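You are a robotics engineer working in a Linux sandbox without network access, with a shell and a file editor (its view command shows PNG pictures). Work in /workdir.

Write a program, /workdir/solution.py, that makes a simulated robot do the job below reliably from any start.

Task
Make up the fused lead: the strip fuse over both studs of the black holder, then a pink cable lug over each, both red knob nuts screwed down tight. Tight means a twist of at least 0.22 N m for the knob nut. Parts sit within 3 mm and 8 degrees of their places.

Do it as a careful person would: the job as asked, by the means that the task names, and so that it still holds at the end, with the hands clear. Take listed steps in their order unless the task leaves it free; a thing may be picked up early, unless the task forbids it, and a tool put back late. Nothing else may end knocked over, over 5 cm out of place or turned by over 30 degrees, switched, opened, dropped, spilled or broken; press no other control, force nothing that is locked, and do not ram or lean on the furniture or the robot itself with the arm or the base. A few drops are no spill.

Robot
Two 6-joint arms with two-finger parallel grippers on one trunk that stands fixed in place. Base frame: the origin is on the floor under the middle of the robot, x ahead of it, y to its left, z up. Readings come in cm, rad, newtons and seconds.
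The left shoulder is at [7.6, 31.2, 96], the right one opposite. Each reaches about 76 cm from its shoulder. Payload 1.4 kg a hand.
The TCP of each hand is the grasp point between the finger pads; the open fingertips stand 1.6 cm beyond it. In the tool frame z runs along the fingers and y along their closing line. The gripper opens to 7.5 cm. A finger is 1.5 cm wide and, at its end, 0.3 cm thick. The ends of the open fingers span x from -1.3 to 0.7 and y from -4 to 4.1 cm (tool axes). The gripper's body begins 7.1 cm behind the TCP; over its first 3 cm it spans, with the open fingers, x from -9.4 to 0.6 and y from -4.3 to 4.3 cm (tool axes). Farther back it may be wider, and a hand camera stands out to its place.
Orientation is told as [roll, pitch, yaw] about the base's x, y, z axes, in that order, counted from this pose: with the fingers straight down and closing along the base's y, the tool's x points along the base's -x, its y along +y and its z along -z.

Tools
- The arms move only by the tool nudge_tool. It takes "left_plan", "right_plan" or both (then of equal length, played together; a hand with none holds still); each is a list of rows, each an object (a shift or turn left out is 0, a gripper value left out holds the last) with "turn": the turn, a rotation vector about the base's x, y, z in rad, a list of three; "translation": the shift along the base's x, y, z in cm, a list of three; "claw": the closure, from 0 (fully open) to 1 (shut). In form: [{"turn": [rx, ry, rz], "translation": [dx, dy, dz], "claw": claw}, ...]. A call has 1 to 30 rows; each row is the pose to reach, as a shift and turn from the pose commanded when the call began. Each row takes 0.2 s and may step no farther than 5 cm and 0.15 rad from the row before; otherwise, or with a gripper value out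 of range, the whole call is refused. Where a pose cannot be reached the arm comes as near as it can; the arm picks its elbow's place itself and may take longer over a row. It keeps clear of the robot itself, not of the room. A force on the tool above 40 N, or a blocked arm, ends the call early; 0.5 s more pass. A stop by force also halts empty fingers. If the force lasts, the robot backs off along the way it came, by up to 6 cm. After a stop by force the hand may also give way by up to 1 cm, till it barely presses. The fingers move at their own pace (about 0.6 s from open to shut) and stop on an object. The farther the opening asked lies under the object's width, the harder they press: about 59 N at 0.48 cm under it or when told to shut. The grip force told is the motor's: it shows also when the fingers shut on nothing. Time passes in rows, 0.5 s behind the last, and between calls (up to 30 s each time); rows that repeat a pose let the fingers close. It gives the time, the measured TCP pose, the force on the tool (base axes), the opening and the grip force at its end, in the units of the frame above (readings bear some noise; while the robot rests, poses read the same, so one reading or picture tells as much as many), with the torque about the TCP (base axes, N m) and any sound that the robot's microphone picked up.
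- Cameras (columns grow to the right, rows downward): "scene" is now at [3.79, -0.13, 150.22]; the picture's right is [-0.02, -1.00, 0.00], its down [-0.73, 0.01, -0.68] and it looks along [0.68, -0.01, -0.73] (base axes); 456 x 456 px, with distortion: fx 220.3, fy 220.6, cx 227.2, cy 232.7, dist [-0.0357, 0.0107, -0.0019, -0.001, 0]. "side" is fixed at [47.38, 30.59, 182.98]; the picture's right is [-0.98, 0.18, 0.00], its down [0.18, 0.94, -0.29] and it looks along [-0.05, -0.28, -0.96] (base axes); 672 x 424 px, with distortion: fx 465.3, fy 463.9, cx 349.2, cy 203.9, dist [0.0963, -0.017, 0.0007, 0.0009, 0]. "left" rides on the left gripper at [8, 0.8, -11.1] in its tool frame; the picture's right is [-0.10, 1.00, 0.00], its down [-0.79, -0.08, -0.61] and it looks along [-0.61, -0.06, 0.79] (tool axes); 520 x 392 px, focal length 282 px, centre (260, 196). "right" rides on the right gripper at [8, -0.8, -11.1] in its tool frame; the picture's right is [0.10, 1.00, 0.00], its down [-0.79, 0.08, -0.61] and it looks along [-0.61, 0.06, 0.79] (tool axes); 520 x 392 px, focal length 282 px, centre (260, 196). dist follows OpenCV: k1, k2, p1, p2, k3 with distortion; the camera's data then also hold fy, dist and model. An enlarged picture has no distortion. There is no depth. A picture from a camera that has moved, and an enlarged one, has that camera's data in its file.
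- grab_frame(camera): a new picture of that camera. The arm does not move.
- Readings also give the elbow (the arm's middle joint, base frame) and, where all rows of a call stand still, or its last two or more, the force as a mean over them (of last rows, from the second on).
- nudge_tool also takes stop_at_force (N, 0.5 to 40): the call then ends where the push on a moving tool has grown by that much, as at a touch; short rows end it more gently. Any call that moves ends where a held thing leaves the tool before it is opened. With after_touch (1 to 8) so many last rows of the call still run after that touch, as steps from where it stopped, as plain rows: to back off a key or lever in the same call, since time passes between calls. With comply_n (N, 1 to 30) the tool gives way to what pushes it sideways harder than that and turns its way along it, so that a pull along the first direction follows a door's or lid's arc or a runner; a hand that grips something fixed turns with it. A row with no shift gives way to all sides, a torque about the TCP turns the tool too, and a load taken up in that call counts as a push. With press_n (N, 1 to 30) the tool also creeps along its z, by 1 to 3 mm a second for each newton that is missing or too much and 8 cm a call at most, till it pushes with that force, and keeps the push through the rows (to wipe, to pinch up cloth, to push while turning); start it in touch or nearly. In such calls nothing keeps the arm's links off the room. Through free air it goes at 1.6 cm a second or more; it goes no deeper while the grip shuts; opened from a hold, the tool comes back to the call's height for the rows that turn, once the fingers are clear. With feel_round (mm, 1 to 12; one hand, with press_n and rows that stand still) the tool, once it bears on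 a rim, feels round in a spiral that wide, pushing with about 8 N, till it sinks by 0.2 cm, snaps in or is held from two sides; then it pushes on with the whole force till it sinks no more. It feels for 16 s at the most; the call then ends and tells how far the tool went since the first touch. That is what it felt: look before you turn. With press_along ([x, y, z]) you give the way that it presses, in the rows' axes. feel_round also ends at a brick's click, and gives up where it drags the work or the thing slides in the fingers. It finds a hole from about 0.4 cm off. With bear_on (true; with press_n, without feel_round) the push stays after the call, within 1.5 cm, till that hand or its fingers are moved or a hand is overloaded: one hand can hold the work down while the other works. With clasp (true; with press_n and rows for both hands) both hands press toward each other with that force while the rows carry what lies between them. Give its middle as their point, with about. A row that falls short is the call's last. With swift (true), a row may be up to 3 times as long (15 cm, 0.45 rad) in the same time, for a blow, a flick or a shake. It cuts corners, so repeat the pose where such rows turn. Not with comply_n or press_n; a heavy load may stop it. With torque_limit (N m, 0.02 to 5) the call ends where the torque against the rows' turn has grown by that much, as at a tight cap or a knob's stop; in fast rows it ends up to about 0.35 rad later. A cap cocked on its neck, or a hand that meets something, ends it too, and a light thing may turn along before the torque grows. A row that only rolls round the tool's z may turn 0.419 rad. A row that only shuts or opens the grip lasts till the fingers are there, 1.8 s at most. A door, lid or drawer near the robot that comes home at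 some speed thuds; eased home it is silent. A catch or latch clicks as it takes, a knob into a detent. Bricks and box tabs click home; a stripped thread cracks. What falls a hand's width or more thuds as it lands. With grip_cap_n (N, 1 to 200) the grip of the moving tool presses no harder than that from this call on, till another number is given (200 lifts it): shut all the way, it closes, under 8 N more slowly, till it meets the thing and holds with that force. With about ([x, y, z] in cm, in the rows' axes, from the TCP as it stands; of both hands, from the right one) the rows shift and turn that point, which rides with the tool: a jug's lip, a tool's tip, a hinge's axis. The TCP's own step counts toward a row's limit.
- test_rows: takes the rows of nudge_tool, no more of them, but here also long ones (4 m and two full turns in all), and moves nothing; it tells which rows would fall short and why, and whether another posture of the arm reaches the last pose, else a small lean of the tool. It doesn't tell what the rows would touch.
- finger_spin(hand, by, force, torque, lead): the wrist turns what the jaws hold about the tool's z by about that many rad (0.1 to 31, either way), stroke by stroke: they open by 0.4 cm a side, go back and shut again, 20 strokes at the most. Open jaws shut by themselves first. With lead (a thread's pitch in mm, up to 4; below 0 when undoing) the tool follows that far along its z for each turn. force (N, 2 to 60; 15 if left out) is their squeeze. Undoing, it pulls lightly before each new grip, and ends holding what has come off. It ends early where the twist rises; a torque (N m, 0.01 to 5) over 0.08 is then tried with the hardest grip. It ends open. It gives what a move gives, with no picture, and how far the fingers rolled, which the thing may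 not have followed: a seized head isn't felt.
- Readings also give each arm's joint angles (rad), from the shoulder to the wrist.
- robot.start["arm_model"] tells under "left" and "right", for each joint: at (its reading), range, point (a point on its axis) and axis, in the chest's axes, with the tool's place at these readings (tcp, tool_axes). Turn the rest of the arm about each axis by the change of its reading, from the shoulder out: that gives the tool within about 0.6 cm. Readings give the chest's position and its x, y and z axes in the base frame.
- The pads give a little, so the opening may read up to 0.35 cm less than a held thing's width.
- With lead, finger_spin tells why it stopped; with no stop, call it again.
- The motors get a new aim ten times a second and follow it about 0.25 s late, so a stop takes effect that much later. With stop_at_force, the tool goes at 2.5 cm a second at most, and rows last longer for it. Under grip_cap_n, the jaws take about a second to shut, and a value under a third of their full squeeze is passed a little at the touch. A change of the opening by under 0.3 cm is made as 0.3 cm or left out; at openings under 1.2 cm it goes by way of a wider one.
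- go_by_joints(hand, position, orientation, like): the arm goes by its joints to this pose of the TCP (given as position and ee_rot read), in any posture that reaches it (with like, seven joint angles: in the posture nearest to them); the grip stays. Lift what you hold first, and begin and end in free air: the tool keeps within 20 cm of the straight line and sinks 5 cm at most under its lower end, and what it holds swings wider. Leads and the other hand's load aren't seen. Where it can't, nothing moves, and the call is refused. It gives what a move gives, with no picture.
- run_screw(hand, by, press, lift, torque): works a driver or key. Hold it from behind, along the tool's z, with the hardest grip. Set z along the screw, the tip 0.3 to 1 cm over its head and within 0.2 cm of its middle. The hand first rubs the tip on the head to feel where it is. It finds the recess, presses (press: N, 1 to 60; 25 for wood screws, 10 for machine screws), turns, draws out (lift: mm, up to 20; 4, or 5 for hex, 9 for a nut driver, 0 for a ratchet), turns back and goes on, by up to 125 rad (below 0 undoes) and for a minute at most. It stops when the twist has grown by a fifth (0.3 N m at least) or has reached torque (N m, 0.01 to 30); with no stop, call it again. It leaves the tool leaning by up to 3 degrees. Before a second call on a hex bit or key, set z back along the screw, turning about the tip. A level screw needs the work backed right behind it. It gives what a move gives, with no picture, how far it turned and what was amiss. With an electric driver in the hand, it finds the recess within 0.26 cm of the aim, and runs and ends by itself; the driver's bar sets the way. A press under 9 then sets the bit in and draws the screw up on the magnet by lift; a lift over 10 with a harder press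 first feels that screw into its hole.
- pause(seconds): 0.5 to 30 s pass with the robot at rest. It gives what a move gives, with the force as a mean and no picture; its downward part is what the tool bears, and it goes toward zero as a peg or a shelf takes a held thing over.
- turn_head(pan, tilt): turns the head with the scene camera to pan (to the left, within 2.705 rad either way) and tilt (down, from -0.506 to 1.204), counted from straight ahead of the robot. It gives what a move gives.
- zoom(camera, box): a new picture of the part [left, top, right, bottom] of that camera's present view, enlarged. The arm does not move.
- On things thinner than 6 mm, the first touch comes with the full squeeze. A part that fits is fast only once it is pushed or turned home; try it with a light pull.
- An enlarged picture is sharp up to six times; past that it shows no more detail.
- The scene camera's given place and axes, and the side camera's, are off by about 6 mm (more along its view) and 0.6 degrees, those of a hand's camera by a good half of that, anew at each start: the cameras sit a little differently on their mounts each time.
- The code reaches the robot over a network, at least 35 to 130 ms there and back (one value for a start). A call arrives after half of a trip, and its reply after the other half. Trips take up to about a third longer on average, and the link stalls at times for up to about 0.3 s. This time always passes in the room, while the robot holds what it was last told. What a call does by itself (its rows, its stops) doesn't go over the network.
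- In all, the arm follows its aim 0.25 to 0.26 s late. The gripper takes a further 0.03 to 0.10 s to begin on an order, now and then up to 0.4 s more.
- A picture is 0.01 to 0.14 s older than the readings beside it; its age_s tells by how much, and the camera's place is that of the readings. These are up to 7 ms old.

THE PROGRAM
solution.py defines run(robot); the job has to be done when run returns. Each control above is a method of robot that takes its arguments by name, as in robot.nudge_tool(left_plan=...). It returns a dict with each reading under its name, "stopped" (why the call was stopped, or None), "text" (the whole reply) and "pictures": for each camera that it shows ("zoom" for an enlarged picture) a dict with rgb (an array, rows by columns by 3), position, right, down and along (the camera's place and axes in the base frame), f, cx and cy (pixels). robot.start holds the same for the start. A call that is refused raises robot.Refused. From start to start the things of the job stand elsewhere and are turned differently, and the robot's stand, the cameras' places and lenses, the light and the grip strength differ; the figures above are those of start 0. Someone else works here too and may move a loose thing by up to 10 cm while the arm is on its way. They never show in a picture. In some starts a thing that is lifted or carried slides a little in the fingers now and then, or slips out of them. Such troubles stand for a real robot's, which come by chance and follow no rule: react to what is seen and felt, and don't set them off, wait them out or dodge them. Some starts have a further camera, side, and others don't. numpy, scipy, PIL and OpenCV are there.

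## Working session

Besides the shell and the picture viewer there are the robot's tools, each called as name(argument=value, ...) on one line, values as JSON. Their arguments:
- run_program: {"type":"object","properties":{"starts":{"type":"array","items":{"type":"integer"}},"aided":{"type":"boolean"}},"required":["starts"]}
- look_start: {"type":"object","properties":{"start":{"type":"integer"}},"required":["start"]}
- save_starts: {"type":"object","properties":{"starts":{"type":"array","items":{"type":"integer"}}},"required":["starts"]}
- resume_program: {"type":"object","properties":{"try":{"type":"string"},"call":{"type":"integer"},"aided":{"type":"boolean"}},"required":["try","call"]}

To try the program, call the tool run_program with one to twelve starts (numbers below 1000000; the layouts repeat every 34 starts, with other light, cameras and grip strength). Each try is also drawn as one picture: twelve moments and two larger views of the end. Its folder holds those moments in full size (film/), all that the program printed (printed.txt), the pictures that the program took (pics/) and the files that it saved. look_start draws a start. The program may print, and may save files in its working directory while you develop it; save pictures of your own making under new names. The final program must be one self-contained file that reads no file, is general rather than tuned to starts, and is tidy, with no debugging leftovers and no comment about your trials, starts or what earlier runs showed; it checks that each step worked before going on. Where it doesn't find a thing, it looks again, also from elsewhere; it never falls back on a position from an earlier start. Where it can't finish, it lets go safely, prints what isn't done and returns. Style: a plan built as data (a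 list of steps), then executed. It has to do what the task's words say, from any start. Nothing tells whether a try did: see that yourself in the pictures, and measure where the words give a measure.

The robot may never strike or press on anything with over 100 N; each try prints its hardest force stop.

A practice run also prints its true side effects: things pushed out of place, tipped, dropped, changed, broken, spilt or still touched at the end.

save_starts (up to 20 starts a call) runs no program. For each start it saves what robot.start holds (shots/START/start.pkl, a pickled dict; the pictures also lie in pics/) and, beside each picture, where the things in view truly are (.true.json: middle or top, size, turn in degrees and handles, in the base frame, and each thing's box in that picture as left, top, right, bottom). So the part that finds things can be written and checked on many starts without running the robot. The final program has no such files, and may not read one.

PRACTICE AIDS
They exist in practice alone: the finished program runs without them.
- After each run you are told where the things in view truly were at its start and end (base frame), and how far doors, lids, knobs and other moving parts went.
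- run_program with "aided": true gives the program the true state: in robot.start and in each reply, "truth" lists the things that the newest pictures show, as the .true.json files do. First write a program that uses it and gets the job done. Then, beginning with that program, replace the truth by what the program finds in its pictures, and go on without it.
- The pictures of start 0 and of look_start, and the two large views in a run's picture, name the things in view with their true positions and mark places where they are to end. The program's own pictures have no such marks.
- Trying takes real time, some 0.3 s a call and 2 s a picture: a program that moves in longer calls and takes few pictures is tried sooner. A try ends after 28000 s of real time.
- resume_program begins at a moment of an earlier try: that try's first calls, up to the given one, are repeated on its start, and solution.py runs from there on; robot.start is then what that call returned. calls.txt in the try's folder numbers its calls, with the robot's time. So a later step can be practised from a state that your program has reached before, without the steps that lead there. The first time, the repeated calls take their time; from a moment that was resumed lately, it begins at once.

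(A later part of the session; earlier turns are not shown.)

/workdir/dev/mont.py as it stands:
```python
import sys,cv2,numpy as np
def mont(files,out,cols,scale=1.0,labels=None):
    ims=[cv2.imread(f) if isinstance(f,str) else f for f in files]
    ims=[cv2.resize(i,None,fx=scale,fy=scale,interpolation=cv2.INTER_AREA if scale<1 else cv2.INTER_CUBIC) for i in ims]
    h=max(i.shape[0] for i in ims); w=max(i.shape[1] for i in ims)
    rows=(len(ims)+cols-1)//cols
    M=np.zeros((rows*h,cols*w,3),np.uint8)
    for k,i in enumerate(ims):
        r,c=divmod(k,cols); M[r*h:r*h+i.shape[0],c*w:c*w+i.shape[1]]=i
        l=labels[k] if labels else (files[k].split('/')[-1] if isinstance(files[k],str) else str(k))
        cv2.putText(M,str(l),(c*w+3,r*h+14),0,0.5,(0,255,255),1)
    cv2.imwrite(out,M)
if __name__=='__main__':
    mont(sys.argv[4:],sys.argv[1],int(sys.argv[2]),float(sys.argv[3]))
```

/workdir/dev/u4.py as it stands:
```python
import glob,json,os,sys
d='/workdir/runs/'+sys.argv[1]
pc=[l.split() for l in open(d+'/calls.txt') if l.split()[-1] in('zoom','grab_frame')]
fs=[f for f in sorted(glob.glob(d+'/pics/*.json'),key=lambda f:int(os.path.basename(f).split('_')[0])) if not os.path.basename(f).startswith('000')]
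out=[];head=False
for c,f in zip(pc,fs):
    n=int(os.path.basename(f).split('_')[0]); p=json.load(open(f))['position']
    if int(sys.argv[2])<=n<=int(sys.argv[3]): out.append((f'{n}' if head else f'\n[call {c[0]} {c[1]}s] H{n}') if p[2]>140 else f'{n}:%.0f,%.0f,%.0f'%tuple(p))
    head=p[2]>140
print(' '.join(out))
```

```bash
cd /workdir && cat src/60_scene.py
```

```text
# ---------------------------------------------------------------- what is where

TRUSTED = 0.68      # of a part that is found without a hint
RECOGNISED = 0.5    # of a part that is found where it was expected
LUG_LEVEL = PAD_TOP + FUSE_TAB
SEAT_LEVELS = {FUSES: PAD_TOP, LUGS: LUG_LEVEL, NUTS: STUD_TOP - 0.3}
LUG_TIPS = ((8, 0.1), (8, 0.6), (18, 0.3), (18, 0.8), (20, 1.4), (28, 2.0))    # degrees, and the ring's lift
TIGHT_LEVEL = 2.8    # of the underside of a nut that is down


class Scene:
    """The holder, the parts that sit on it, and the loose ones."""

    def __init__(self, robot):
        self.link = Link(robot)
        self.head = Head(self.link)
        self.arms = [Arm(self.link, hand) for hand in ("left", "right")]
        self.holder = self.ground = None
        self.seated = {}    # (kind, side) -> Part
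        self.loose = []

    def seat(self, kind, side, yaw=0.0):
        outward = side * math.pi / 2 if kind is LUGS else 0.0
        return self.holder @ pose(rot((outward + yaw) * Z), (0, side * STUD_Y, SEAT_LEVELS[kind]))

    def yaw_of(self, lug, side):
        """How far a lug is turned from pointing along the holder."""
        return wrap(heading(lug[:3, 0]) - heading(self.seat(LUGS, side)[:3, 0]))

    def stud(self, side):
        return apply(self.holder, side * STUD_Y * Y)

    def free_sides(self, kind):
        return [side for side in kind.sides if (kind, side) not in self.seated]

    def seated_parts(self, kind):
        return [part for part in self.seated.values() if part.kind is kind]

    def at_stud(self, part, side):
        """Whether a part shows about where it would on its stud; one picture tells little of its height."""
        level = PALLET_TOP + SEAT_LEVELS[part.kind] + part.kind.core[2]
        out = (along_sight(part.eye, part.core, level) - self.stud(side)) * (1, 1, 0)
        if part.kind is LUGS:
            return abs(norm(out) - LUG_CORE[0]) < 0.9 and abs(wrap(heading(out) - heading(part.pose[:3, 0]), math.pi)) < 0.45
        return norm(out) < 1.3

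    def off_seat(self, part, side):
        """The way from the stud to the part's hole, for the worse of two, and how high the part is over its seat."""
        seat = self.seat(part.kind, side)
        holes = apply(part.pose, [STUD_Y * Y, -STUD_Y * Y] if part.kind is FUSES else [np.zeros(3)])
        studs = apply(self.holder, [STUD_Y * Y, -STUD_Y * Y] if part.kind is FUSES else [side * STUD_Y * Y])
        misses = [min(((hole - stud) * (1, 1, 0) for stud in studs), key=norm) for hole in holes]
        return max(misses, key=norm), float(holes[:, 2].max() - seat[2, 3])

    def obstacles(self, loose=(), without=None):
        fixed = self.ground.with_parts([part for part in self.seated.values() if part is not without])
        farthest = max([apply(inv(self.holder), part.core)[0] for part in self.loose], default=0.0)
        for start, top in ((max(BENCH_TOOLS, farthest + 3), 3.6), (max(BENCH_TOOLS + 9, farthest + 7), 12.0)):
            fixed.add(apply(self.holder, at_height(rectangle(start, 60, -70, 70), top)))
        return Obstacles(fixed, loose)

    def park(self, but=None):
        for arm in self.arms:
            if arm is not but:
                arm.park()

    def overview(self):
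        self.park()
        return [self.head.look((38, y, PALLET_TOP), 29) for y in (25, -27)]

    def locate_holder(self):
        for tilt in (1.05, 0.8, 1.2):
            self.head.aim(tilt)
            for guess in holder_guesses(self.overview()):
                fit = fit_shape(HOLDER, guess, [self.head.look(guess[:3, 3], 11)], 0.6, (1, 1, 0.01, 0.001, 0.001, 0.1))
                if fit.match > 0.33:
                    self.holder = pose(rot(heading(fit.pose[:3, 0]) * Z), (*fit.pose[:2, 3], PALLET_TOP))
                    self.ground = fixture(self.holder)
                    return
        raise Trouble("the holder is not to be seen")

    def calibrate(self, arm):
        """Finds how the hand's camera sits by its picture of the fingers, then the hand's pose by the holder."""
        tries = []
        for place in ((-11, 12 * arm.side, 10), (-12, 22 * arm.side, 10), (-13, 0, 10)):
            arm.travel(vantage(arm, apply(self.holder, place), 0.0, 46), gap=5, rest=4)
            view = arm.look(apply(arm.tool, Z), 3.5)
            view.cover = []
            fit = fit_shape(fingers_shape(arm.gap), arm.tool, [view], 0.6, (0.3, 0.3, 0.3, 0.005, 0.005, 0.005))
            tries.append((fit.match, inv(fit.pose) @ view.camera))
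            if fit.match > 0.45:
                break
        arm.mount = max(tries, key=lambda found: found[0])[1]
        for pitch, place in ((-0.15, (-3, 2 * arm.side, 11)), (0, (-2, 0, 14))):
            arm.travel(vantage(arm, apply(self.holder, place), pitch, 46), gap=FULL_GAP, rest=4)
            fit = find_holder(HOLDER, arm.look(), self.holder, 3.6)
            if fit.match > 0.3:
                return arm.correct(self.holder @ inv(fit.pose) @ arm.tool)
        raise Trouble(f"the {arm.hand} camera does not show the holder")

    def register(self, arm, carried=None, doubt=0.3):
        """Corrects the hand's pose by a picture of the holder, and returns that picture."""
        view = arm.look(apply(self.holder, (0, 0, 2)), 9)
        fingers, shape = fingers_shape(arm.gap), FUSED_HOLDER if self.seated_parts(FUSES) else HOLDER
        view.cover = [(part.kind.shape, part.pose) for part in self.seated.values() if part.kind is not FUSES]
        view.cover += [(fingers, arm.tool)] + ([(carried[0].shape, arm.tool @ carried[1])] if carried else [])
        fit = find_holder(shape, view, self.holder, doubt)
        if fit.match < 0.48:
            other = find_holder(shape, view, self.holder, 3.0)
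            fit = other if other.match > fit.match + 0.02 else fit
        if fit.match < 0.25 or fit.shown < 15:
            raise Trouble(f"the {arm.hand} camera does not show the holder")
        correction = self.holder @ inv(fit.pose)
        arm.correct(correction @ arm.tool)
        view.camera = correction @ view.camera
        view.cover = [(fingers, arm.tool)]
        return view

    def close_up(self, kind, look, point, guesses=(), doubt=2.0):
        """The part of this kind that is nearest to a point, by an enlarged picture."""
        view = look(point, kind.radius + doubt)
        expected, parts = view.project(point), []
        for pixel in sorted(spots(kind, view, view.scale(point)), key=lambda spot: norm(spot - expected))[:2] + [expected]:
            parts.append(identify(kind, view, pixel, self.ground, guesses))
            if parts[-1].trust > TRUSTED:
                break
        return max(parts, key=lambda part: part.trust)

    def collect(self, kind, views, look, scale, known=()):
        """The parts of a kind that these pictures show besides the known ones, each checked in a close-up."""
        if len(known) >= len(kind.sides):
            return []
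        guesses = [self.seated[kind, side].pose if (kind, side) in self.seated else self.seat(kind, side)
                   for side in kind.sides]
        rough = [identify(kind, view, pixel, self.ground, guesses, 2)
                 for view in views for pixel in spots(kind, view, scale)
                 if within(view.on_level(pixel, PALLET_TOP + 1), self.holder, WORK_AREA)]
        parts = list(known)
        for guess in sorted(rough, key=lambda part: -part.trust):
            if guess.trust > RECOGNISED and len(parts) < len(kind.sides) and is_new(guess, parts):
                part = self.close_up(kind, look, guess.core, guesses)
                if part.trust > TRUSTED and is_new(part, parts, 2.5 if known else 1.2):
                    parts.append(part)
        return parts[len(known):]

    def search(self, kind):
        """Looks with the hands' cameras till they show a loose part that the scene camera does not."""
        known = [part for part in self.loose if part.kind is kind] + self.seated_parts(kind)
        for (x, y), arm in itertools.product(((25, 2), (25, 24), (38, 10), (36, 38)), self.arms):
            place = np.array([x, y * arm.side, 97.0])
            way = rot(heading(place - BASES[arm.hand]) * Z) @ rot(0.3 * Y) @ DOWN
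            arm.travel(pose(way, place), gap=FULL_GAP, rest=3)
            view = arm.look()
            found = self.off_studs(self.collect(kind, [view], arm.look, view.f / 30, known))
            arm.park()
            if found:
                self.loose += found
                return

    def survey(self):
        """Finds the loose parts afresh; raises Trouble if one of them has come off its seat."""
        views, before = self.overview(), set(self.seated)
        for side in LUGS.sides:
            if (LUGS, side) in self.seated:
                self.look_at_stud(side)
        self.loose = [] if self.seated_parts(LUGS) else self.loose_fuse_or_lugs(FUSES, views)
        self.loose += self.loose_fuse_or_lugs(LUGS, views)
        self.loose += self.off_studs(self.collect(NUTS, views, self.head.look, 7, self.seated_parts(NUTS)))
        dark = from_above(views, DARK, PALLET_TOP + CABLE_RADIUS)
        for part in self.loose + self.seated_parts(LUGS):
            if part.kind is LUGS:
                part.cable = trace_cable(part.pose, dark, self.ground)
        if before - set(self.seated):
            raise Trouble("a part has left its seat")

    def loose_fuse_or_lugs(self, kind, views):
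        """The loose parts of a kind; if there are too many, the seated one that shows least has left its seat."""
        sides = [side for side in kind.sides if (kind, side) in self.seated]
        parts = self.collect(kind, views, self.head.look, 7)
        loose = self.off_studs(parts)
        sides.sort(key=lambda side: any(self.at_stud(part, side) for part in parts) + self.seated[kind, side].trust)
        for side in sides[:max(0, len(loose) + len(sides) - len(kind.sides))]:
            del self.seated[kind, side]
        return loose

    def off_studs(self, parts):
        """The parts that are not the seated ones seen once more."""
        return [part for part in parts
                if not any(kind is part.kind and self.at_stud(part, side) for kind, side in self.seated)]

    def look_at_stud(self, side):
        """Notes by the scene camera whether a nut is on a stud, and whether and how the lug lies on it."""
        middle = self.stud(side) + 3.5 * Z
        view = self.head.look(middle, 7)
        starts = [(0, shift(-drop * Z) @ self.seat(NUTS, side, yaw * DEG)) for drop in (0, 0.4, 0.8) for yaw in (0, 30)]
        nut = best_fit(NUTS, Patch(view, middle, 3), starts, (0.01, 0.1, 0.4, 0.01, 0.01, 0.2), 0.15)
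        if nut.trust < RECOGNISED:
            self.seated.pop((NUTS, side), None)
            with suppress(Trouble):
                self.judge_seat(view, LUGS, side, self.seated.pop((LUGS, side)).pose, TRUSTED, 0.28, 1.55)
            return
        self.seated[NUTS, side] = nut
        view.cover += [(NUT, part.pose) for part in self.seated_parts(NUTS)]
        patch, play = Patch(view, middle, 5.5), max(0.0, self.nut_height(side))
        poses = [shift((0.12 + 0.6 * play) * Z) @ self.seat(LUGS, side, yaw) @ turn(0.2 * play * Y)
                 for yaw in np.arange(-150, 151, 4) * DEG]
        start = max(poses, key=lambda T: patch.overlap(LUGS, T))
        self.seated[LUGS, side] = best_fit(LUGS, patch, [(0, start)], (0.02, 0.02, 0.02, 0.01, 0.01, 0.2), 0.15)

    def nut_height(self, side):
        return float(self.seated[NUTS, side].pose[2, 3] - PALLET_TOP - TIGHT_LEVEL)

    def swing(self, side):
        """Looks how far the lug under a nut is turned from pointing along the holder."""
        self.park()
        self.look_at_stud(side)
        if (NUTS, side) not in self.seated:
            raise Trouble("the nut is not on its stud")
        return self.yaw_of(self.seated[LUGS, side].pose, side)

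    def seat_like(self, kind, side, last_seen):
        return self.seat(kind, side, self.yaw_of(last_seen, side) if kind is LUGS else 0.0)

    def check_seat(self, arm, kind, side, last_seen, trust=RECOGNISED):
        """Looks with a hand's camera whether the fuse or a lug is over its studs."""
        view = self.register(arm, (kind, inv(arm.tool) @ self.seat_like(kind, side, last_seen)))
        self.judge_seat(view, kind, side, last_seen, trust, 0.7, 1.2 if kind is LUGS else 0.7)

    def judge_seat(self, view, kind, side, last_seen, trust, most_aside, most_above):
        """Notes the fuse or a lug as seated if a picture shows its holes round the studs."""
        seat = self.seat_like(kind, side, last_seen)
        guesses = [seat]
        patch, play = Patch(view, apply(seat, kind.core), kind.radius + 1.2), (0.2, 0.2, 0.4, 0.1, 0.1, 0.2)
        if kind is LUGS:    # the cable's weight tips it up
            guesses = [seat @ pose(rot(yaw * DEG * Z) @ rot(pitch * DEG * Y) @ rot(roll * DEG * X), lift * Z)
                       for yaw, (pitch, lift), roll in itertools.product(range(-24, 25, 8), LUG_TIPS, (-18, 0, 18))]
        starts = [(0, T) for T in sorted(guesses, key=lambda T: -patch.overlap(kind, T))[:6]]
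        part = best_fit(kind, patch, starts, play)
        if kind is LUGS:    # the fuse's tab can pass for a ring that lies beside the stud
            beside = [(-0.05, turn(yaw * DEG * Z, part.core) @ part.pose @ shift(along * X))
                      for yaw, along in itertools.product((0, 15, -15), (0, 1.2, -1.2))]
            part = max(part, best_fit(kind, patch, beside, play), key=lambda found: found.trust)
        miss, above = self.off_seat(part, side)
        if part.trust < trust or norm(miss) > most_aside or above > most_above or tilt_of(part.pose) > 0.6:
            raise Trouble(f"the {kind.name} is not on its seat")
        part.place(shift(-miss) @ part.pose)
        self.seated[kind, side] = part

    def inspect(self, part, side):
        """Looks closely at a part that may be on its seat; a fuse takes the nearer hand's camera."""
        if part.kind is LUGS:
            self.seated[LUGS, side] = part
            return self.look_at_stud(side)
        arm = min(self.arms, key=lambda arm: norm(self.stud(side) - BASES[arm.hand]))
        arm.travel(vantage(arm, self.stud(side) + 8.5 * Z, -0.1, 48), gap=5.5, rest=3)
        self.register(arm, doubt=1.2)
        self.check_seat(arm, part.kind, side, part.pose, TRUSTED)


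def vantage(arm, point, pitch, reach):
    """A tool pose from which the hand's camera looks out over a point; it stays within a reach of the arm's base."""
    out = (point - BASES[arm.hand]) * (1, 1, 0)
    return pose(rot(heading(out) * Z) @ rot(pitch * Y) @ DOWN, point - unit(out) * max(0.0, norm(out) - reach))


def is_new(part, parts, distance=1.2):
    return all(norm((part.core - other.core)[:2]) > distance for other in parts)
```

```bash
cd /workdir && ls runs/048_start486/pics | wc -l; python3 dev/u4.py 048_start486 120 400
```

```text
404
123:41,-1,97 
[call 103 187.5s] H127 128 129 130 131 132 136:42,2,94 143:43,2,93 151:43,1,93 158:32,1,97 161:33,1,95 163:33,1,93 169:33,1,97 
[call 142 254.7s] H171 172 173 174 175 177 178 180:22,8,98 187:22,8,96 192:22,8,97 201:36,8,99 209:37,8,98 215:37,8,98 217:37,8,97 
[call 190 338.9s] H225 226 227 228 229 230 231 234:24,4,107 239:23,-3,107 240:23,-3,107 244:21,26,110 247:20,-25,110 248:20,-25,110 252:17,-16,97 266:10,-14,96 
[call 236 444.2s] H276 277 278 279 280 281 282 285:39,-21,89 287:37,-23,89 294:37,-24,86 299:36,-24,88 
[call 267 501.4s] H309 310 311 312 313 314 315 318:34,-15,98 322:34,-16,96 330:33,-17,97 336:29,-8,99 344:29,-8,97 346:29,-8,96 
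[call 308 571.0s] H352 353 354 355 356 357 358 362:28,3,102 365:28,3,98
```

```bash
cd /workdir && cat dev/log.py; cat src/40_arm.py
```

```text
# ---- DEV ONLY: logging round the real program
import pickle, time, functools, traceback
np.set_printoptions(precision=2,suppress=True,linewidth=200)
DBG={'n':0,'calls':0,'depth':0,'t':0.0,'truth':{},'snap':True}
LOGF=open('log.txt','w')
def log(*a):
    print(f"{DBG['calls']:4d} {DBG['t']:6.0f} "+'  '*DBG['depth']+' '.join(str(x) for x in a),file=LOGF,flush=True)
def p6(T): return f"{T[:3,3]} y{heading(T[:3,0])/DEG:.0f} t{tilt_of(T)/DEG:.0f}"
def ptool(T): return f"{T[:3,3]} lean{angle_between(T[:3,2],-Z)/DEG:.0f} side{math.asin(T[2,1])/DEG:.0f} x{heading(-T[:3,0])/DEG:.0f}{'cam' if T[2,0]<0 else 'body'}"
def snap(name,view,items=()):
    DBG['n']+=1
    if DBG['snap']:
        im=view.rgb[...,::-1].copy()
        for sh,T in items:
            for p in contour(sh,T,view)[2]: cv2.circle(im,tuple(int(round(v*16)) for v in p),8,(0,255,0),-1,cv2.LINE_AA,4)
        cv2.imwrite(f"d{DBG['n']:03d}_{name}.jpg",im,[cv2.IMWRITE_JPEG_QUALITY,85])
        pickle.dump(dict(png=cv2.imencode('.jpg',view.rgb,[cv2.IMWRITE_JPEG_QUALITY,98,cv2.IMWRITE_JPEG_SAMPLING_FACTOR,cv2.IMWRITE_JPEG_SAMPLING_FACTOR_444])[1],f=view.f,cx=view.middle[0]+.5,cy=view.middle[1]+.5,camera=view.camera,poses=[i[1] for i in items],
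             cover=[({id(HOLDER):'HOLDER',id(FUSE):'FUSE',id(LUG):'LUG',id(NUT):'NUT',id(ROBOT_PLATE):'ROBOT_PLATE'}.get(id(c[0]),getattr(c[0],'gap',None)),c[1]) for c in view.cover]),open(f"d{DBG['n']:03d}_{name}.pkl",'wb'))
    return f"d{DBG['n']:03d}"
_fs=fingers_shape
def fingers_shape(gap):
    s=_fs(gap); s.gap=gap; return s
def things(reply):
    t=reply.get('truth')
    if isinstance(t,dict):
        t=[x for v in t.values() for x in (v['things'] if isinstance(v,dict) else v if isinstance(v,list) else [])]
    return t or []
NAMES={'strip fuse':'F','crimped ring lug':'L','knob nut':'N','strip fuse holder':'H'}
def truth(link):
    if 'truth' not in link.robot.start: return
    seen=[]
    for t in things(link.latest_any):
        if t['name'] in NAMES:
            s=f"{NAMES[t['name']]}{t['centre']}y{t['yaw']:.0f}t{t['tilt']}".replace(' ','')
            if s not in seen: seen.append(s)
    log('truth',*seen)
_call=Link.call
def _counted(self,control,**k):
    DBG['calls']+=1
    try: r=_call(self,control,**k)
    except Trouble as t: log('REFUSED',t); raise
    DBG['t']=r.get('time',DBG['t']); DBG['link']=self
    if things(r): self.latest_any=r
    if r.get('stopped') or any('out of reach' in key for key in r): log('STOP',control,r['stopped'],[ (key,r[key]) for key in r if 'out of reach' in key])
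    if 'sound' in r['text'].lower() or 'thud' in r['text']: log('SOUND',[l for l in r['text'].splitlines() if 'sound' in l.lower() or 'thud' in l])
    return r
Link.call=_counted; Link.latest_any={}
def traced(owner,name,before=None,after=None):
    f=owner.get(name) if isinstance(owner,dict) else getattr(owner,name,None)
    if f is None: return
    @functools.wraps(f)
    def g(*a,**k):
        if before: log(name,before(*a,**k)); DBG['depth']+=1
        try: r=f(*a,**k)
        except Trouble as t:
            if not getattr(t,'logged',0): log('TROUBLE in',name,':',t); t.logged=1
            raise
        finally:
            if before: DBG['depth']-=1
        if after:
            s=after(r,*a,**k)
            if s is not None: log(name,'->',s)
        return r
    if isinstance(owner,dict): owner[name]=g
    else: setattr(owner,name,g)
G=globals()
def ppart(p): return 'None' if p is None else f"{p.kind.name} {p6(p.pose)} tr{p.trust:.2f}"
def pmove(m): return 'None' if not m else f"{m.part.kind.name} {m.arm.hand} from {ptool(m.tool)} {'FIT' if m.fits else 'DRAG' if m.drags else 'REST'} {ptool(m.goal@m.grip)} c{m.cost:.1f} r{m.raised:.2f}"
traced(G,'best_fit',after=lambda r,kind,patch,*a,**k: None if DBG.get('quiet') else snap(kind.name,patch.view,[(kind.shape,r.pose)])+' '+ppart(r)+err(r))
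traced(G,'find_holder',after=lambda r,shape,view,guess,doubt: snap('holder',view,[(shape,r.pose)])+f" m{r.match:.2f} shown{r.shown:.0f} d{r.pose[:3,3]-guess[:3,3]} {np.degrees(rotvec(r.pose@inv(guess)))}")
_identify=identify
def identify(kind,view,pixel,ground,guesses=(),finalists=4):
    DBG['quiet']=finalists<4
    try: return _identify(kind,view,pixel,ground,guesses,finalists)
    finally: DBG['quiet']=False
traced(Scene,'calibrate',lambda s,a:a.hand,lambda r,s,a:f"slant{np.degrees(a.slant)} off{a.offset} mount{a.mount[:3,3]}")
traced(Scene,'locate_holder',after=lambda r,s:p6(s.holder))
def _sv(r,s,*a):
    truth(s.link); return f"loose {[p.kind.name for p in s.loose]} seated {[(k.name,sd) for k,sd in s.seated]}"
traced(Scene,'survey',lambda s,*a:'',_sv)
traced(Scene,'search',lambda s,k,*a:k.name)
def _cs(r,s,a,k,side,*x,**kw):
    truth(s.link); return 'ok' 
traced(Scene,'check_seat',lambda s,a,k,side,*x,**kw:f"{k.name} {side}",_cs)
traced(Scene,'off_seat',after=lambda r,*a:np.r_[r[0][:2],r[1]] if DBG['depth']>1 else None)
traced(Job,'next_move',after=lambda r,*a:pmove(r[0] if isinstance(r,tuple) else r))
traced(G,'approach',lambda s,m:pmove(m),lambda r,s,m:f'skew {m.part.skew}')
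traced(Job,'go_to_part',after=lambda r,*a:pmove(r))
traced(Arm,'reach_for',after=lambda r,*a:f'short {r:.2f}')
traced(G,'pick',lambda *a:'',lambda r,*a:f"gap {r.arm.gap} f {r.arm.sensor('gripper_force')}")
CENTRE={'fuse':(0,0,.55),'lug':(1.744,0,.625),'nut':(0,0,1.2)}
def err(part):
    link=DBG['link']; sc=DBG.get('scene'); c=apply(part.pose,CENTRE[part.kind.name])
    for t in things(link.latest_any)+things(link.robot.start):
        if t['name']=='strip fuse holder': DBG['off']=np.r_[sc.holder[:2,3]-t['centre'][:2],0]
    ts=[t for t in things(link.latest_any) if NAMES.get(t['name'])==part.kind.name[0].upper()]
    if not ts or 'off' not in DBG: return ''
    t=min(ts,key=lambda t:norm(c-DBG['off']-t['centre']))
    return f" ERR{c-DBG['off']-t['centre']} true y{t['yaw']:.0f} t{t['tilt']}"
traced(Load,'measure',after=lambda r,l,*a,**k:f"gap {l.arm.gap} slip {apply(l.grip@l.held,l.kind.core)-l.kind.core} {np.degrees(rotvec(l.grip@l.held))}")
traced(Load,'release',lambda l,*a:''); traced(Load,'lay_down',lambda l,*a:'')
traced(G,'line_up',lambda *a:''); traced(G,'put_on',lambda *a:'')
traced(Arm,'settle',after=lambda r,a,goal,*x,**k:f"{a.hand} miss {a.tool[:3,3]-goal[:3,3]} {gap_between(a.tool,goal)[1]/DEG:.1f}")
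traced(Screwing,'choose_grip',after=lambda r,*a:f"{r[0].hand} {ptool(r[1])}")
traced(Screwing,'__enter__',lambda *a:''); traced(Screwing,'ease',lambda s,n=1:n)
def _tk(r,s,angle,sq=None):
    s.tw=getattr(s,'tw',[])+[f"{r:.2f}"]; s.gg=s.arm.gap
    if angle==0: return f"back {r} gap{s.arm.gap}"
traced(Screwing,'turn_knob',after=_tk)
def _st(r,s,n):
    t=' '.join(s.tw[-n:]) if not r else ' '.join(s.tw[-6:]); return f"{'TIGHT' if r else ''} gap{s.gg} tw {t} n{s.thread.strokes:.2f} drift{s.drift}"
traced(Screwing,'stroke',after=_st)
traced(Scene,'swing',after=lambda r,s,side:(truth(s.link),f"{side} {r/DEG:.1f} nut height {s.nut_height(side):.2f}")[1])
traced(Scene,'inspect',lambda s,k,side:k.kind.name)
traced(G,'swing_lug',lambda s,side,a:f"{a/DEG:.0f}")
traced(Arm,'follow',after=lambda r,a,tools,gap=None,**k:f"{a.hand} {ptool(tools[0])} .. {ptool(tools[-1])} miss {a.tool[:3,3]-tools[-1][:3,3]} gap{a.gap}" if a.gap<2 else None)
for n in('prepare','fit','run_down','tighten','straighten','clear_hands','check'): traced(Job,n,lambda j,*a,**k:[getattr(x,'name',x) for x in a])
def _register():
    import sys,types
    m=sys.modules.setdefault('devmod',types.ModuleType('devmod'))
    for k,v in list(globals().items()):
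        if isinstance(v,type) and ('run_path' in v.__module__ or v.__module__ in('devmod',__name__)):
            v.__module__='devmod'; setattr(m,k,v)
SHARED={'FUSES':FUSES,'LUGS':LUGS,'NUTS':NUTS}
class _P(pickle.Pickler):
    def persistent_id(self,o): return next((k for k,v in SHARED.items() if v is o),None)
class _U(pickle.Unpickler):
    def persistent_load(self,k): return SHARED[k]
def ckpt(job):
    _register(); link=job.scene.link; SHARED['robot']=link.robot
    _P(open(f"ckpt_{DBG['calls']}.pkl",'wb')).dump(job); log('CKPT')
def unckpt(path,robot):
    _register(); SHARED['robot']=robot; return _U(open(path,'rb')).load()
RESUME=None
def _step(f):
    def g(job,*a,**k):
        DBG['scene']=job.scene; ckpt(job); return f(job,*a,**k)
    return g
for n in('fit','run_down','tighten','straighten'): setattr(Job,n,_step(getattr(Job,n)))
import dataclasses
PLAN=[dataclasses.replace(s,action=getattr(Job,s.action.__name__)) for s in PLAN]
import os
if os.getcwd().split('start')[-1].isdigit() and 1000<=int(os.getcwd().split('start')[-1])<3000: PLAN=PLAN[:6]
_run=run
def run(robot):
    t0=time.time()
    if RESUME:
        job=unckpt(f"/workdir/runs/{RESUME[0]}/ckpt_{RESUME[1]}.pkl",robot); DBG['calls']=RESUME[1]; G['Job']=lambda robot:job
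    try: _run(robot)
    finally:
        if 'truth' in robot.start and 'link' in DBG: truth(DBG['link'])
        print(f"[calls {DBG['calls']} time {DBG['t']:.0f} real {time.time()-t0:.0f}]")
# ---------------------------------------------------------------- the arms

DOWN = np.diag([-1.0, 1.0, -1.0])        # the tool's axes at roll = pitch = yaw = 0
BASES = {"left": np.array([6.0, 30.0, 96.0]), "right": np.array([6.0, -30.0, 96.0])}
SHOULDER, UPPER_ARM, FOREARM, WRIST = 2.0, 26.4, math.hypot(24.5, 6.0), 7.4
ELBOW_BEND, LEAST_BEND = math.atan2(6.0, 24.5), 0.15
TCP_FROM_WRIST = np.array([4.4, 0.0, 16.63])
JOINT_LOW = np.array([-2.58, -1.536, ELBOW_BEND + LEAST_BEND, -1.536, -1.536, -2.059])
JOINT_HIGH = np.array([2.58, 2.059, 3.054, 1.536, 1.536, 2.059])
FRICTION = np.array([0.0065, 0.025, 0.015, 0.015, 0.012, 0.012])    # how far each joint trails its command
ARRIVAL = np.array([-1, 1, 1, -1, 1, -1])    # the ways for joints that have none; those of base and lean cancel
FULL_GAP = 7.5
CARRY_LEVEL = 92.0


def forward(hand, q):
    """The tool pose at these joint angles: base, shoulder, elbow and the wrist's pitch, lean and roll."""
    base, shoulder, elbow, pitch, lean, roll = q
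    links = np.array([shoulder, shoulder + elbow - ELBOW_BEND, shoulder + elbow + pitch])
    lengths = np.array([UPPER_ARM, FOREARM, WRIST])
    wrist = rot(base * Z) @ (SHOULDER + lengths @ np.sin(links), 0, lengths @ np.cos(links))
    R = rot(base * Z) @ rot((links[2] - math.pi) * Y) @ rot(lean * X) @ rot(roll * Z) @ DOWN
    return pose(R, BASES[hand] + wrist + R @ TCP_FROM_WRIST)


def joints(hand, T):
    """The joint angles for one tool pose or many; beyond its reach the arm comes out stretched."""
    R = T[..., :3, :3]
    wrist = T[..., :3, 3] - R @ TCP_FROM_WRIST - BASES[hand]
    base = np.arctan2(wrist[..., 1], wrist[..., 0])
    c, s, M = np.cos(base)[..., None], np.sin(base)[..., None], R @ DOWN
    out, across = c * M[..., 0, :] + s * M[..., 1, :], c * M[..., 1, :] - s * M[..., 0, :]
    slope = np.arctan2(out[..., 2], M[..., 2, 2])
    r = np.hypot(wrist[..., 0], wrist[..., 1]) - SHOULDER + WRIST * np.sin(slope)
    z = wrist[..., 2] + WRIST * np.cos(slope)
    fold = np.clip((r * r + z * z - UPPER_ARM ** 2 - FOREARM ** 2) / (2 * UPPER_ARM * FOREARM), -1, math.cos(LEAST_BEND))
    bend = np.arccos(fold)
    shoulder = np.arctan2(r, z) - np.arctan2(FOREARM * np.sin(bend), UPPER_ARM + FOREARM * fold)
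    elbow = bend + ELBOW_BEND
    return np.stack([base, shoulder, elbow, slope + math.pi - shoulder - elbow,
                     np.arcsin(np.clip(-across[..., 2], -1, 1)), np.arctan2(across[..., 0], across[..., 1])], -1)


def room(q):
    """How far the joints are from their nearest limit; a cm of reach that is left counts as a tenth of a radian."""
    reach = (UPPER_ARM + FOREARM) * (1 - np.cos((q[..., 2] - ELBOW_BEND) / 2))
    return np.minimum(np.minimum(q - JOINT_LOW, JOINT_HIGH - q).min(-1), (reach - 0.4) / 10)


def limited(q):
    return np.clip(q, JOINT_LOW + 0.01, JOINT_HIGH - 0.01)


def alike(tools, T, distance):
    """Which of the poses lie near another and are turned much as it is."""
    return ((np.linalg.norm(tools[..., :3, 3] - T[:3, 3], axis=-1) < distance)
            & (np.sum(tools[..., :3, :3] * T[:3, :3], (-1, -2)) > 2.9))


def way_in(tool):
    """The way down that keeps what lies between the jaws between them."""
    closing = tool[..., :3, 1]
    return unit(closing[..., 2:] * closing - Z)


def backed_off(tool, distance):
    backed = tool.copy()
    backed[..., :3, 3] -= distance * way_in(tool)
    return backed


def claw_for(gap):
    return float(np.clip(1 - gap / FULL_GAP, 0, 1))


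def camera_pose(picture):
    u, _, vt = np.linalg.svd(np.c_[picture["right"], picture["down"], picture["along"]])
    return pose(u @ vt, picture["position"])


class Trouble(Exception):
    """A step did not go as it should."""


class Link:
    """The robot, and the latest readings of its arms."""

    def __init__(self, robot):
        self.robot, self.latest = robot, robot.start

    def call(self, control, **arguments):
        try:
            reply = getattr(self.robot, control)(**arguments)
        except self.robot.Refused as refusal:
            raise Trouble(f"{control} was refused: {refusal}") from refusal
        if "left_position" in reply:
            self.latest = reply
        return reply


class Arm:
    """One arm. Goals are true poses; readings and commands differ from them by slant and offset."""

    def __init__(self, link, hand):
        self.link, self.hand = link, hand
        self.slant, self.offset = np.zeros(3), np.zeros(3)
        self.aim = self.reading
        self.picture = link.robot.start["pictures"][hand]
        self.mount = inv(self.reading) @ camera_pose(self.picture)
        self.lag = np.zeros(6)
        self.failures = []    # tool poses at which something went wrong
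        self.side = 1 if hand == "left" else -1
        self.parked = pose(rot(1.25 * self.side * Z) @ DOWN, (15, 57 * self.side, 102))

    def sensor(self, name):
        return np.array(self.link.latest[f"{self.hand}_{name}"], float)

    @property
    def reading(self):
        return pose(Rotation.from_euler("xyz", self.sensor("ee_rot")).as_matrix() @ DOWN, self.sensor("position"))

    @property
    def gap(self):
        return float(self.sensor("finger_gap"))

    @property
    def tool(self):
        return self.as_true(self.reading)

    @property
    def aimed(self):
        return self.as_true(self.aim)

    @property
    def holds(self):
        return self.gap > 0.4 and self.sensor("gripper_force") > 5

    def misgivings(self, tools):
        """A cost for poses that are like one that failed."""
        return sum(1.5 * alike(tools, T, 2.5) for T in self.failures)

    @contextmanager
    def attempt(self, tool):
        """Remembers a pose if what is done there fails."""
        try:
            yield
        except Trouble:
            self.failures.append(tool)
            raise

    def is_over(self, tools):
        return alike(tools, self.tool, 7)

    def as_true(self, read):
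        return pose(rot(self.slant) @ read[:3, :3], read[:3, 3] + self.offset)

    def as_read(self, goal):
        read = goal.copy()
        read[..., :3, :3] = rot(-self.slant) @ goal[..., :3, :3]
        read[..., :3, 3] -= self.offset
        return read

    def joints_for(self, goal):
        return joints(self.hand, self.as_read(goal))

    def sees(self, tool, point):
        """Whether, from this pose, the hand's camera sees a point past the robot's plate."""
        return along_sight((tool @ self.mount)[:3, 3], point, PLATE_SPAN[1])[0] > PLATE_EDGE + 2 + self.offset[0]

    def correct(self, tool):
        """Takes this for the true pose of the tool at the present reading."""
        self.slant = rotvec(tool[:3, :3] @ self.reading[:3, :3].T)
        self.offset = tool[:3, 3] - self.reading[:3, 3]

    def play(self, path, gap=None, **options):
        """Commands one set of joint angles after the other, a row each, with the fingers kept off the robot's plate."""
        fingers = np.array([finger_rings(side, max(self.gap, gap or 0)) for side in (-1, 1)])
        aims = [forward(self.hand, limited(q)) for q in path]
        aims = [shift(max(0.0, PLATE_MARGIN - off_plate(apply(T, fingers)).min()) * X) @ T for T in aims]
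        for first in range(0, len(aims), 30):
            batch = aims[first:first + 30]
            rows = [{"translation": (T[:3, 3] - self.aim[:3, 3]).tolist(),
                     "turn": rotvec(T[:3, :3] @ self.aim[:3, :3].T).tolist(),
                     **({} if gap is None else {"claw": claw_for(gap)})} for T in batch]
            reply = self.link.call("nudge_tool", **{f"{self.hand}_plan": rows}, **options)
            self.aim = batch[-1]
            short = [key for key in reply if "out of reach" in key]
            if reply["stopped"] or short:
                self.aim = self.reading
                raise Trouble(f"the {self.hand} arm was stopped: {reply['stopped'] or short[0]}")

    def between(self, first, last, step, angle):
        """Joint angles from first to last, so that the tool steps no farther than step and angle."""
        for count in itertools.count(max(1, int(np.abs(last - first).max() / (2 * angle)))):
            path = np.linspace(first, last, count + 1)
            poses = [forward(self.hand, q) for q in path]
            if np.all(np.array([gap_between(*pair) for pair in zip(poses, poses[1:])]) < (step, angle)):
                return list(path[1:])

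    def through(self, stations, step=3.5, angle=0.13, wait=0, rest=1, **options):
        """Passes through sets of joint angles, standing still for some rows before and after."""
        if options.get("gap") and self.holds and gap_between(self.aim, self.reading)[1] > 0.04:
            self.through([joints(self.hand, pose(self.reading[:3, :3], self.aim[:3, 3]))])    # unwinds before it lets go
        path = [limited(joints(self.hand, self.aim))] * (1 + wait)
        for q in stations:
            path += self.between(path[-1], limited(q), step, angle)
        self.play(path[1:] + path[-1:] * rest, **options)

    def raised(self, T, level):
        """Joint angles for a pose lifted to a level, and drawn in as far as the arm needs."""
        T = shift(max(0.0, level - T[2, 3]) * Z) @ T
        inward = unit((BASES[self.hand] - T[:3, 3]) * (1, 1, 0))
        options = self.joints_for(np.array([shift(d * inward) @ T for d in np.arange(0, 12, 0.5)]))
        return limited(options[np.argmax(options[:, 2] > JOINT_LOW[2] + 0.08)])

    def travel(self, goal, level=CARRY_LEVEL, **options):
        """Goes up to a level, across, and down to a pose."""
        distance, angle = gap_between(self.aimed, goal)
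        stations = []
        if distance > 4 or angle > 0.3:
            for q in np.linspace(self.raised(self.aimed, level), self.raised(goal, level), 7):
                stations.append(self.raised(self.as_true(forward(self.hand, q)), level))
        self.through(stations + [self.raised(goal, 0)], **options)

    def park(self):
        """Stands the hand aside, out of the scene camera's way."""
        if gap_between(self.aim, self.parked)[0] > 1:
            self.travel(self.as_true(self.parked), 96)

    def resync(self):
        """Parks by the joints, which makes the commanded pose known again after a stop."""
        self.link.call("go_by_joints", hand=self.hand, position=self.parked[:3, 3].tolist(),
                       orientation=rotvec(self.parked[:3, :3] @ DOWN).tolist())
        self.aim, self.lag = self.parked, np.zeros(6)

    def slide(self, motion, step=0.5, **options):
        """Applies a motion, given in true coordinates, to the commanded pose along a straight way."""
        start = self.aimed
        end = motion @ start
        count = 1 + int(gap_between(start, end)[0] / 2)
        self.through([self.raised(blend(start, end, (i + 1) / count), 0) for i in range(count)], step, **options)

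    def withdraw(self, distance, **options):
        self.slide(shift(-distance * way_in(self.aimed)), 0.9, **options)

    def follow(self, tools, gap=None, **options):
        """Passes through tool poses, making up for the joints' friction; the jaws move before that."""
        path = self.joints_for(np.array(tools))
        path += FRICTION * np.clip(np.gradient(path, axis=0) / 0.004, -1, 1)
        self.through(list(path), angle=0.145, rest=2, wait=0 if gap is None else 2, gap=gap, **options)

    def orbit(self, tool, centre, first, last, **options):
        """Takes a tool pose round a vertical axis from one angle to another."""
        angles = np.linspace(first, last, 2 + int(abs(last - first) / 0.12))
        self.follow([turn(a * Z, centre) @ tool for a in angles], **options)

    def settle(self, goal, way=-Z, tolerance=0.08, tries=3):
        """Arrives at a pose along a way, every joint from a known side, so that friction repeats."""
        wanted = limited(self.joints_for(goal))
        run_up = self.joints_for(shift(-1.8 * way) @ goal) - self.joints_for(goal)
        sides = np.where(np.abs(run_up) > FRICTION / 3, -np.sign(run_up), ARRIVAL)
        run_up = -sides * np.maximum(np.abs(run_up), 2.5 * FRICTION)
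        for _ in range(tries):
            command = wanted + sides * FRICTION + self.lag
            self.through([command + run_up], rest=2)
            self.play(list(np.linspace(command + run_up, command, 7)[1:]) + [command] * 2)
            self.lag = (self.lag + 0.8 * (wanted - joints(self.hand, self.reading)).clip(-0.03, 0.03)).clip(-0.04, 0.04)
            miss = self.tool[:3, 3] - goal[:3, 3]
            if norm(miss - 0.7 * way * (miss @ way)) < tolerance:
                break

    def reach_for(self, goal):
        """Brings the open fingers to a pose, or eases off what they meet on the way; returns how far they stay short."""
        way, lag = way_in(goal), self.lag
        self.settle(goal, way, 0.12, 2)
        short = float((goal[:3, 3] - self.tool[:3, 3]) @ way)
        if short > 0.3:
            self.lag = lag
            self.settle(shift(-(short + 0.1) * way) @ goal, way, tries=1)
        return short

    def set_gap(self, gap, rows=2, **options):
        self.through([], wait=rows, rest=0, gap=gap, **options)

    def look(self, point=None, radius=None):
        """A picture of the hand's camera, enlarged round a point if one is given."""
        camera = self.tool @ self.mount
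        if point is None:
            view = View(self.link.call("grab_frame", camera=self.hand)["pictures"][self.hand], camera)
        else:
            box = box_round(View(self.picture, camera), point, radius)
            view = View(self.link.call("zoom", camera=self.hand, box=box)["pictures"]["zoom"], camera)
        view.cover += [(fingers_shape(self.gap), self.tool), (ROBOT_PLATE, shift(self.offset))]
        return view


class Head:
    """The scene camera."""

    def __init__(self, link):
        self.link, self.whole = link, None

    def aim(self, tilt):
        self.link.call("turn_head", pan=0.0, tilt=tilt)
        picture = self.link.call("grab_frame", camera="scene")["pictures"]["scene"]
        self.whole = View(picture, camera_pose(picture))

    def look(self, point, radius):
        box = box_round(self.whole, np.asarray(point, float), radius)
        picture = self.link.call("zoom", camera="scene", box=box)["pictures"]["zoom"]
        view = View(picture, camera_pose(picture))
        view.cover.append((ROBOT_PLATE, np.eye(4)))
        return view


def box_round(view, point, radius):
    """The part of a picture, in the picture's proportions, that shows a ball round a point."""
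    half = view.size / view.size.min() * radius * view.scale(point)
    half = np.clip(half, view.size / 12, view.size / 2)
    middle = np.clip(view.project(point), half, view.size - half)
    return [int(round(v)) for v in (*(middle - half), *(middle + half))]
```

```bash
cd /workdir && python3 dev/u4.py 048_start486 440 1400
```

```text
[call 423 922.4s] H476 478:27,10,99 
[call 439 954.7s] H493 496:28,3,100 501:28,3,98 512:38,-2,99 
[call 469 1022.4s] H524 527:27,1,102 532:28,1,98 542:24,12,95 560:27,1,101 566:28,1,98 
[call 519 1136.5s] H576 578:25,13,95 591:28,3,101 597:28,3,98 
[call 547 1194.9s] H605 607:25,13,95 620:28,3,101 623:28,3,98 
[call 573 1250.0s] H632 634:25,13,95 649:28,3,101 654:28,3,97 
[call 603 1312.2s] H663 665:25,13,96 678:28,3,101 683:28,3,98 
[call 631 1370.7s] H692 694:25,13,95 709:28,3,101 714:28,3,97 
[call 663 1437.9s] H724 727:26,13,95 740:28,3,101 743:28,3,98 
[call 689 1497.8s] H751 753:25,13,95 767:28,3,101 770:28,3,98 
[call 715 1553.3s] H778 780:23,11,96 797:28,1,101 802:28,1,98 
[call 747 1619.7s] H811 813:22,8,96 834:28,-2,101 839:28,-2,98 
[call 783 1698.5s] H848 850:21,5,96 
[call 806 1743.6s] H871 874:28,-4,100 879:28,-4,98 889:21,5,97 
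[call 844 1824.6s] H910 913:29,-2,102 918:29,-2,99 928:22,7,96 
[call 880 1902.0s] H947 950:30,-6,101 955:30,-6,98 965:20,-2,97 
[call 920 1983.9s] H988 989 990 991 992 993 995:27,-6,102 1000:28,-6,99 
[call 1035 2335.6s] H1106 1109:48,-15,100 
[call 1052 2369.9s] H1123 1125:38,-20,99 
[call 1064 2396.5s] H1135 1136 1139:30,-6,101 1144:30,-5,98 
[call 1136 2586.7s] H1209 1210 1213:40,-12,102 1218:41,-12,99 
[call 1155 2624.6s] H1228 1229 1230 1231 1232 1233 1234
```

```bash
cd /workdir && P=runs/048_start486/pics; python3 dev/mont.py m486.png 6 0.5 $(for n in 476 493 524 576 605 632 663 692 724 751 778 811 848 871 910 947 1135 1209; do ls $P/${n}_*.png; done); python3 dev/mont.py m486b.png 4 0.7 $(for n in 478 496 512 542 578 607 780 813 850 889 928 965; do ls $P/${n}_*.png; done)
```

```text
(no output)
```

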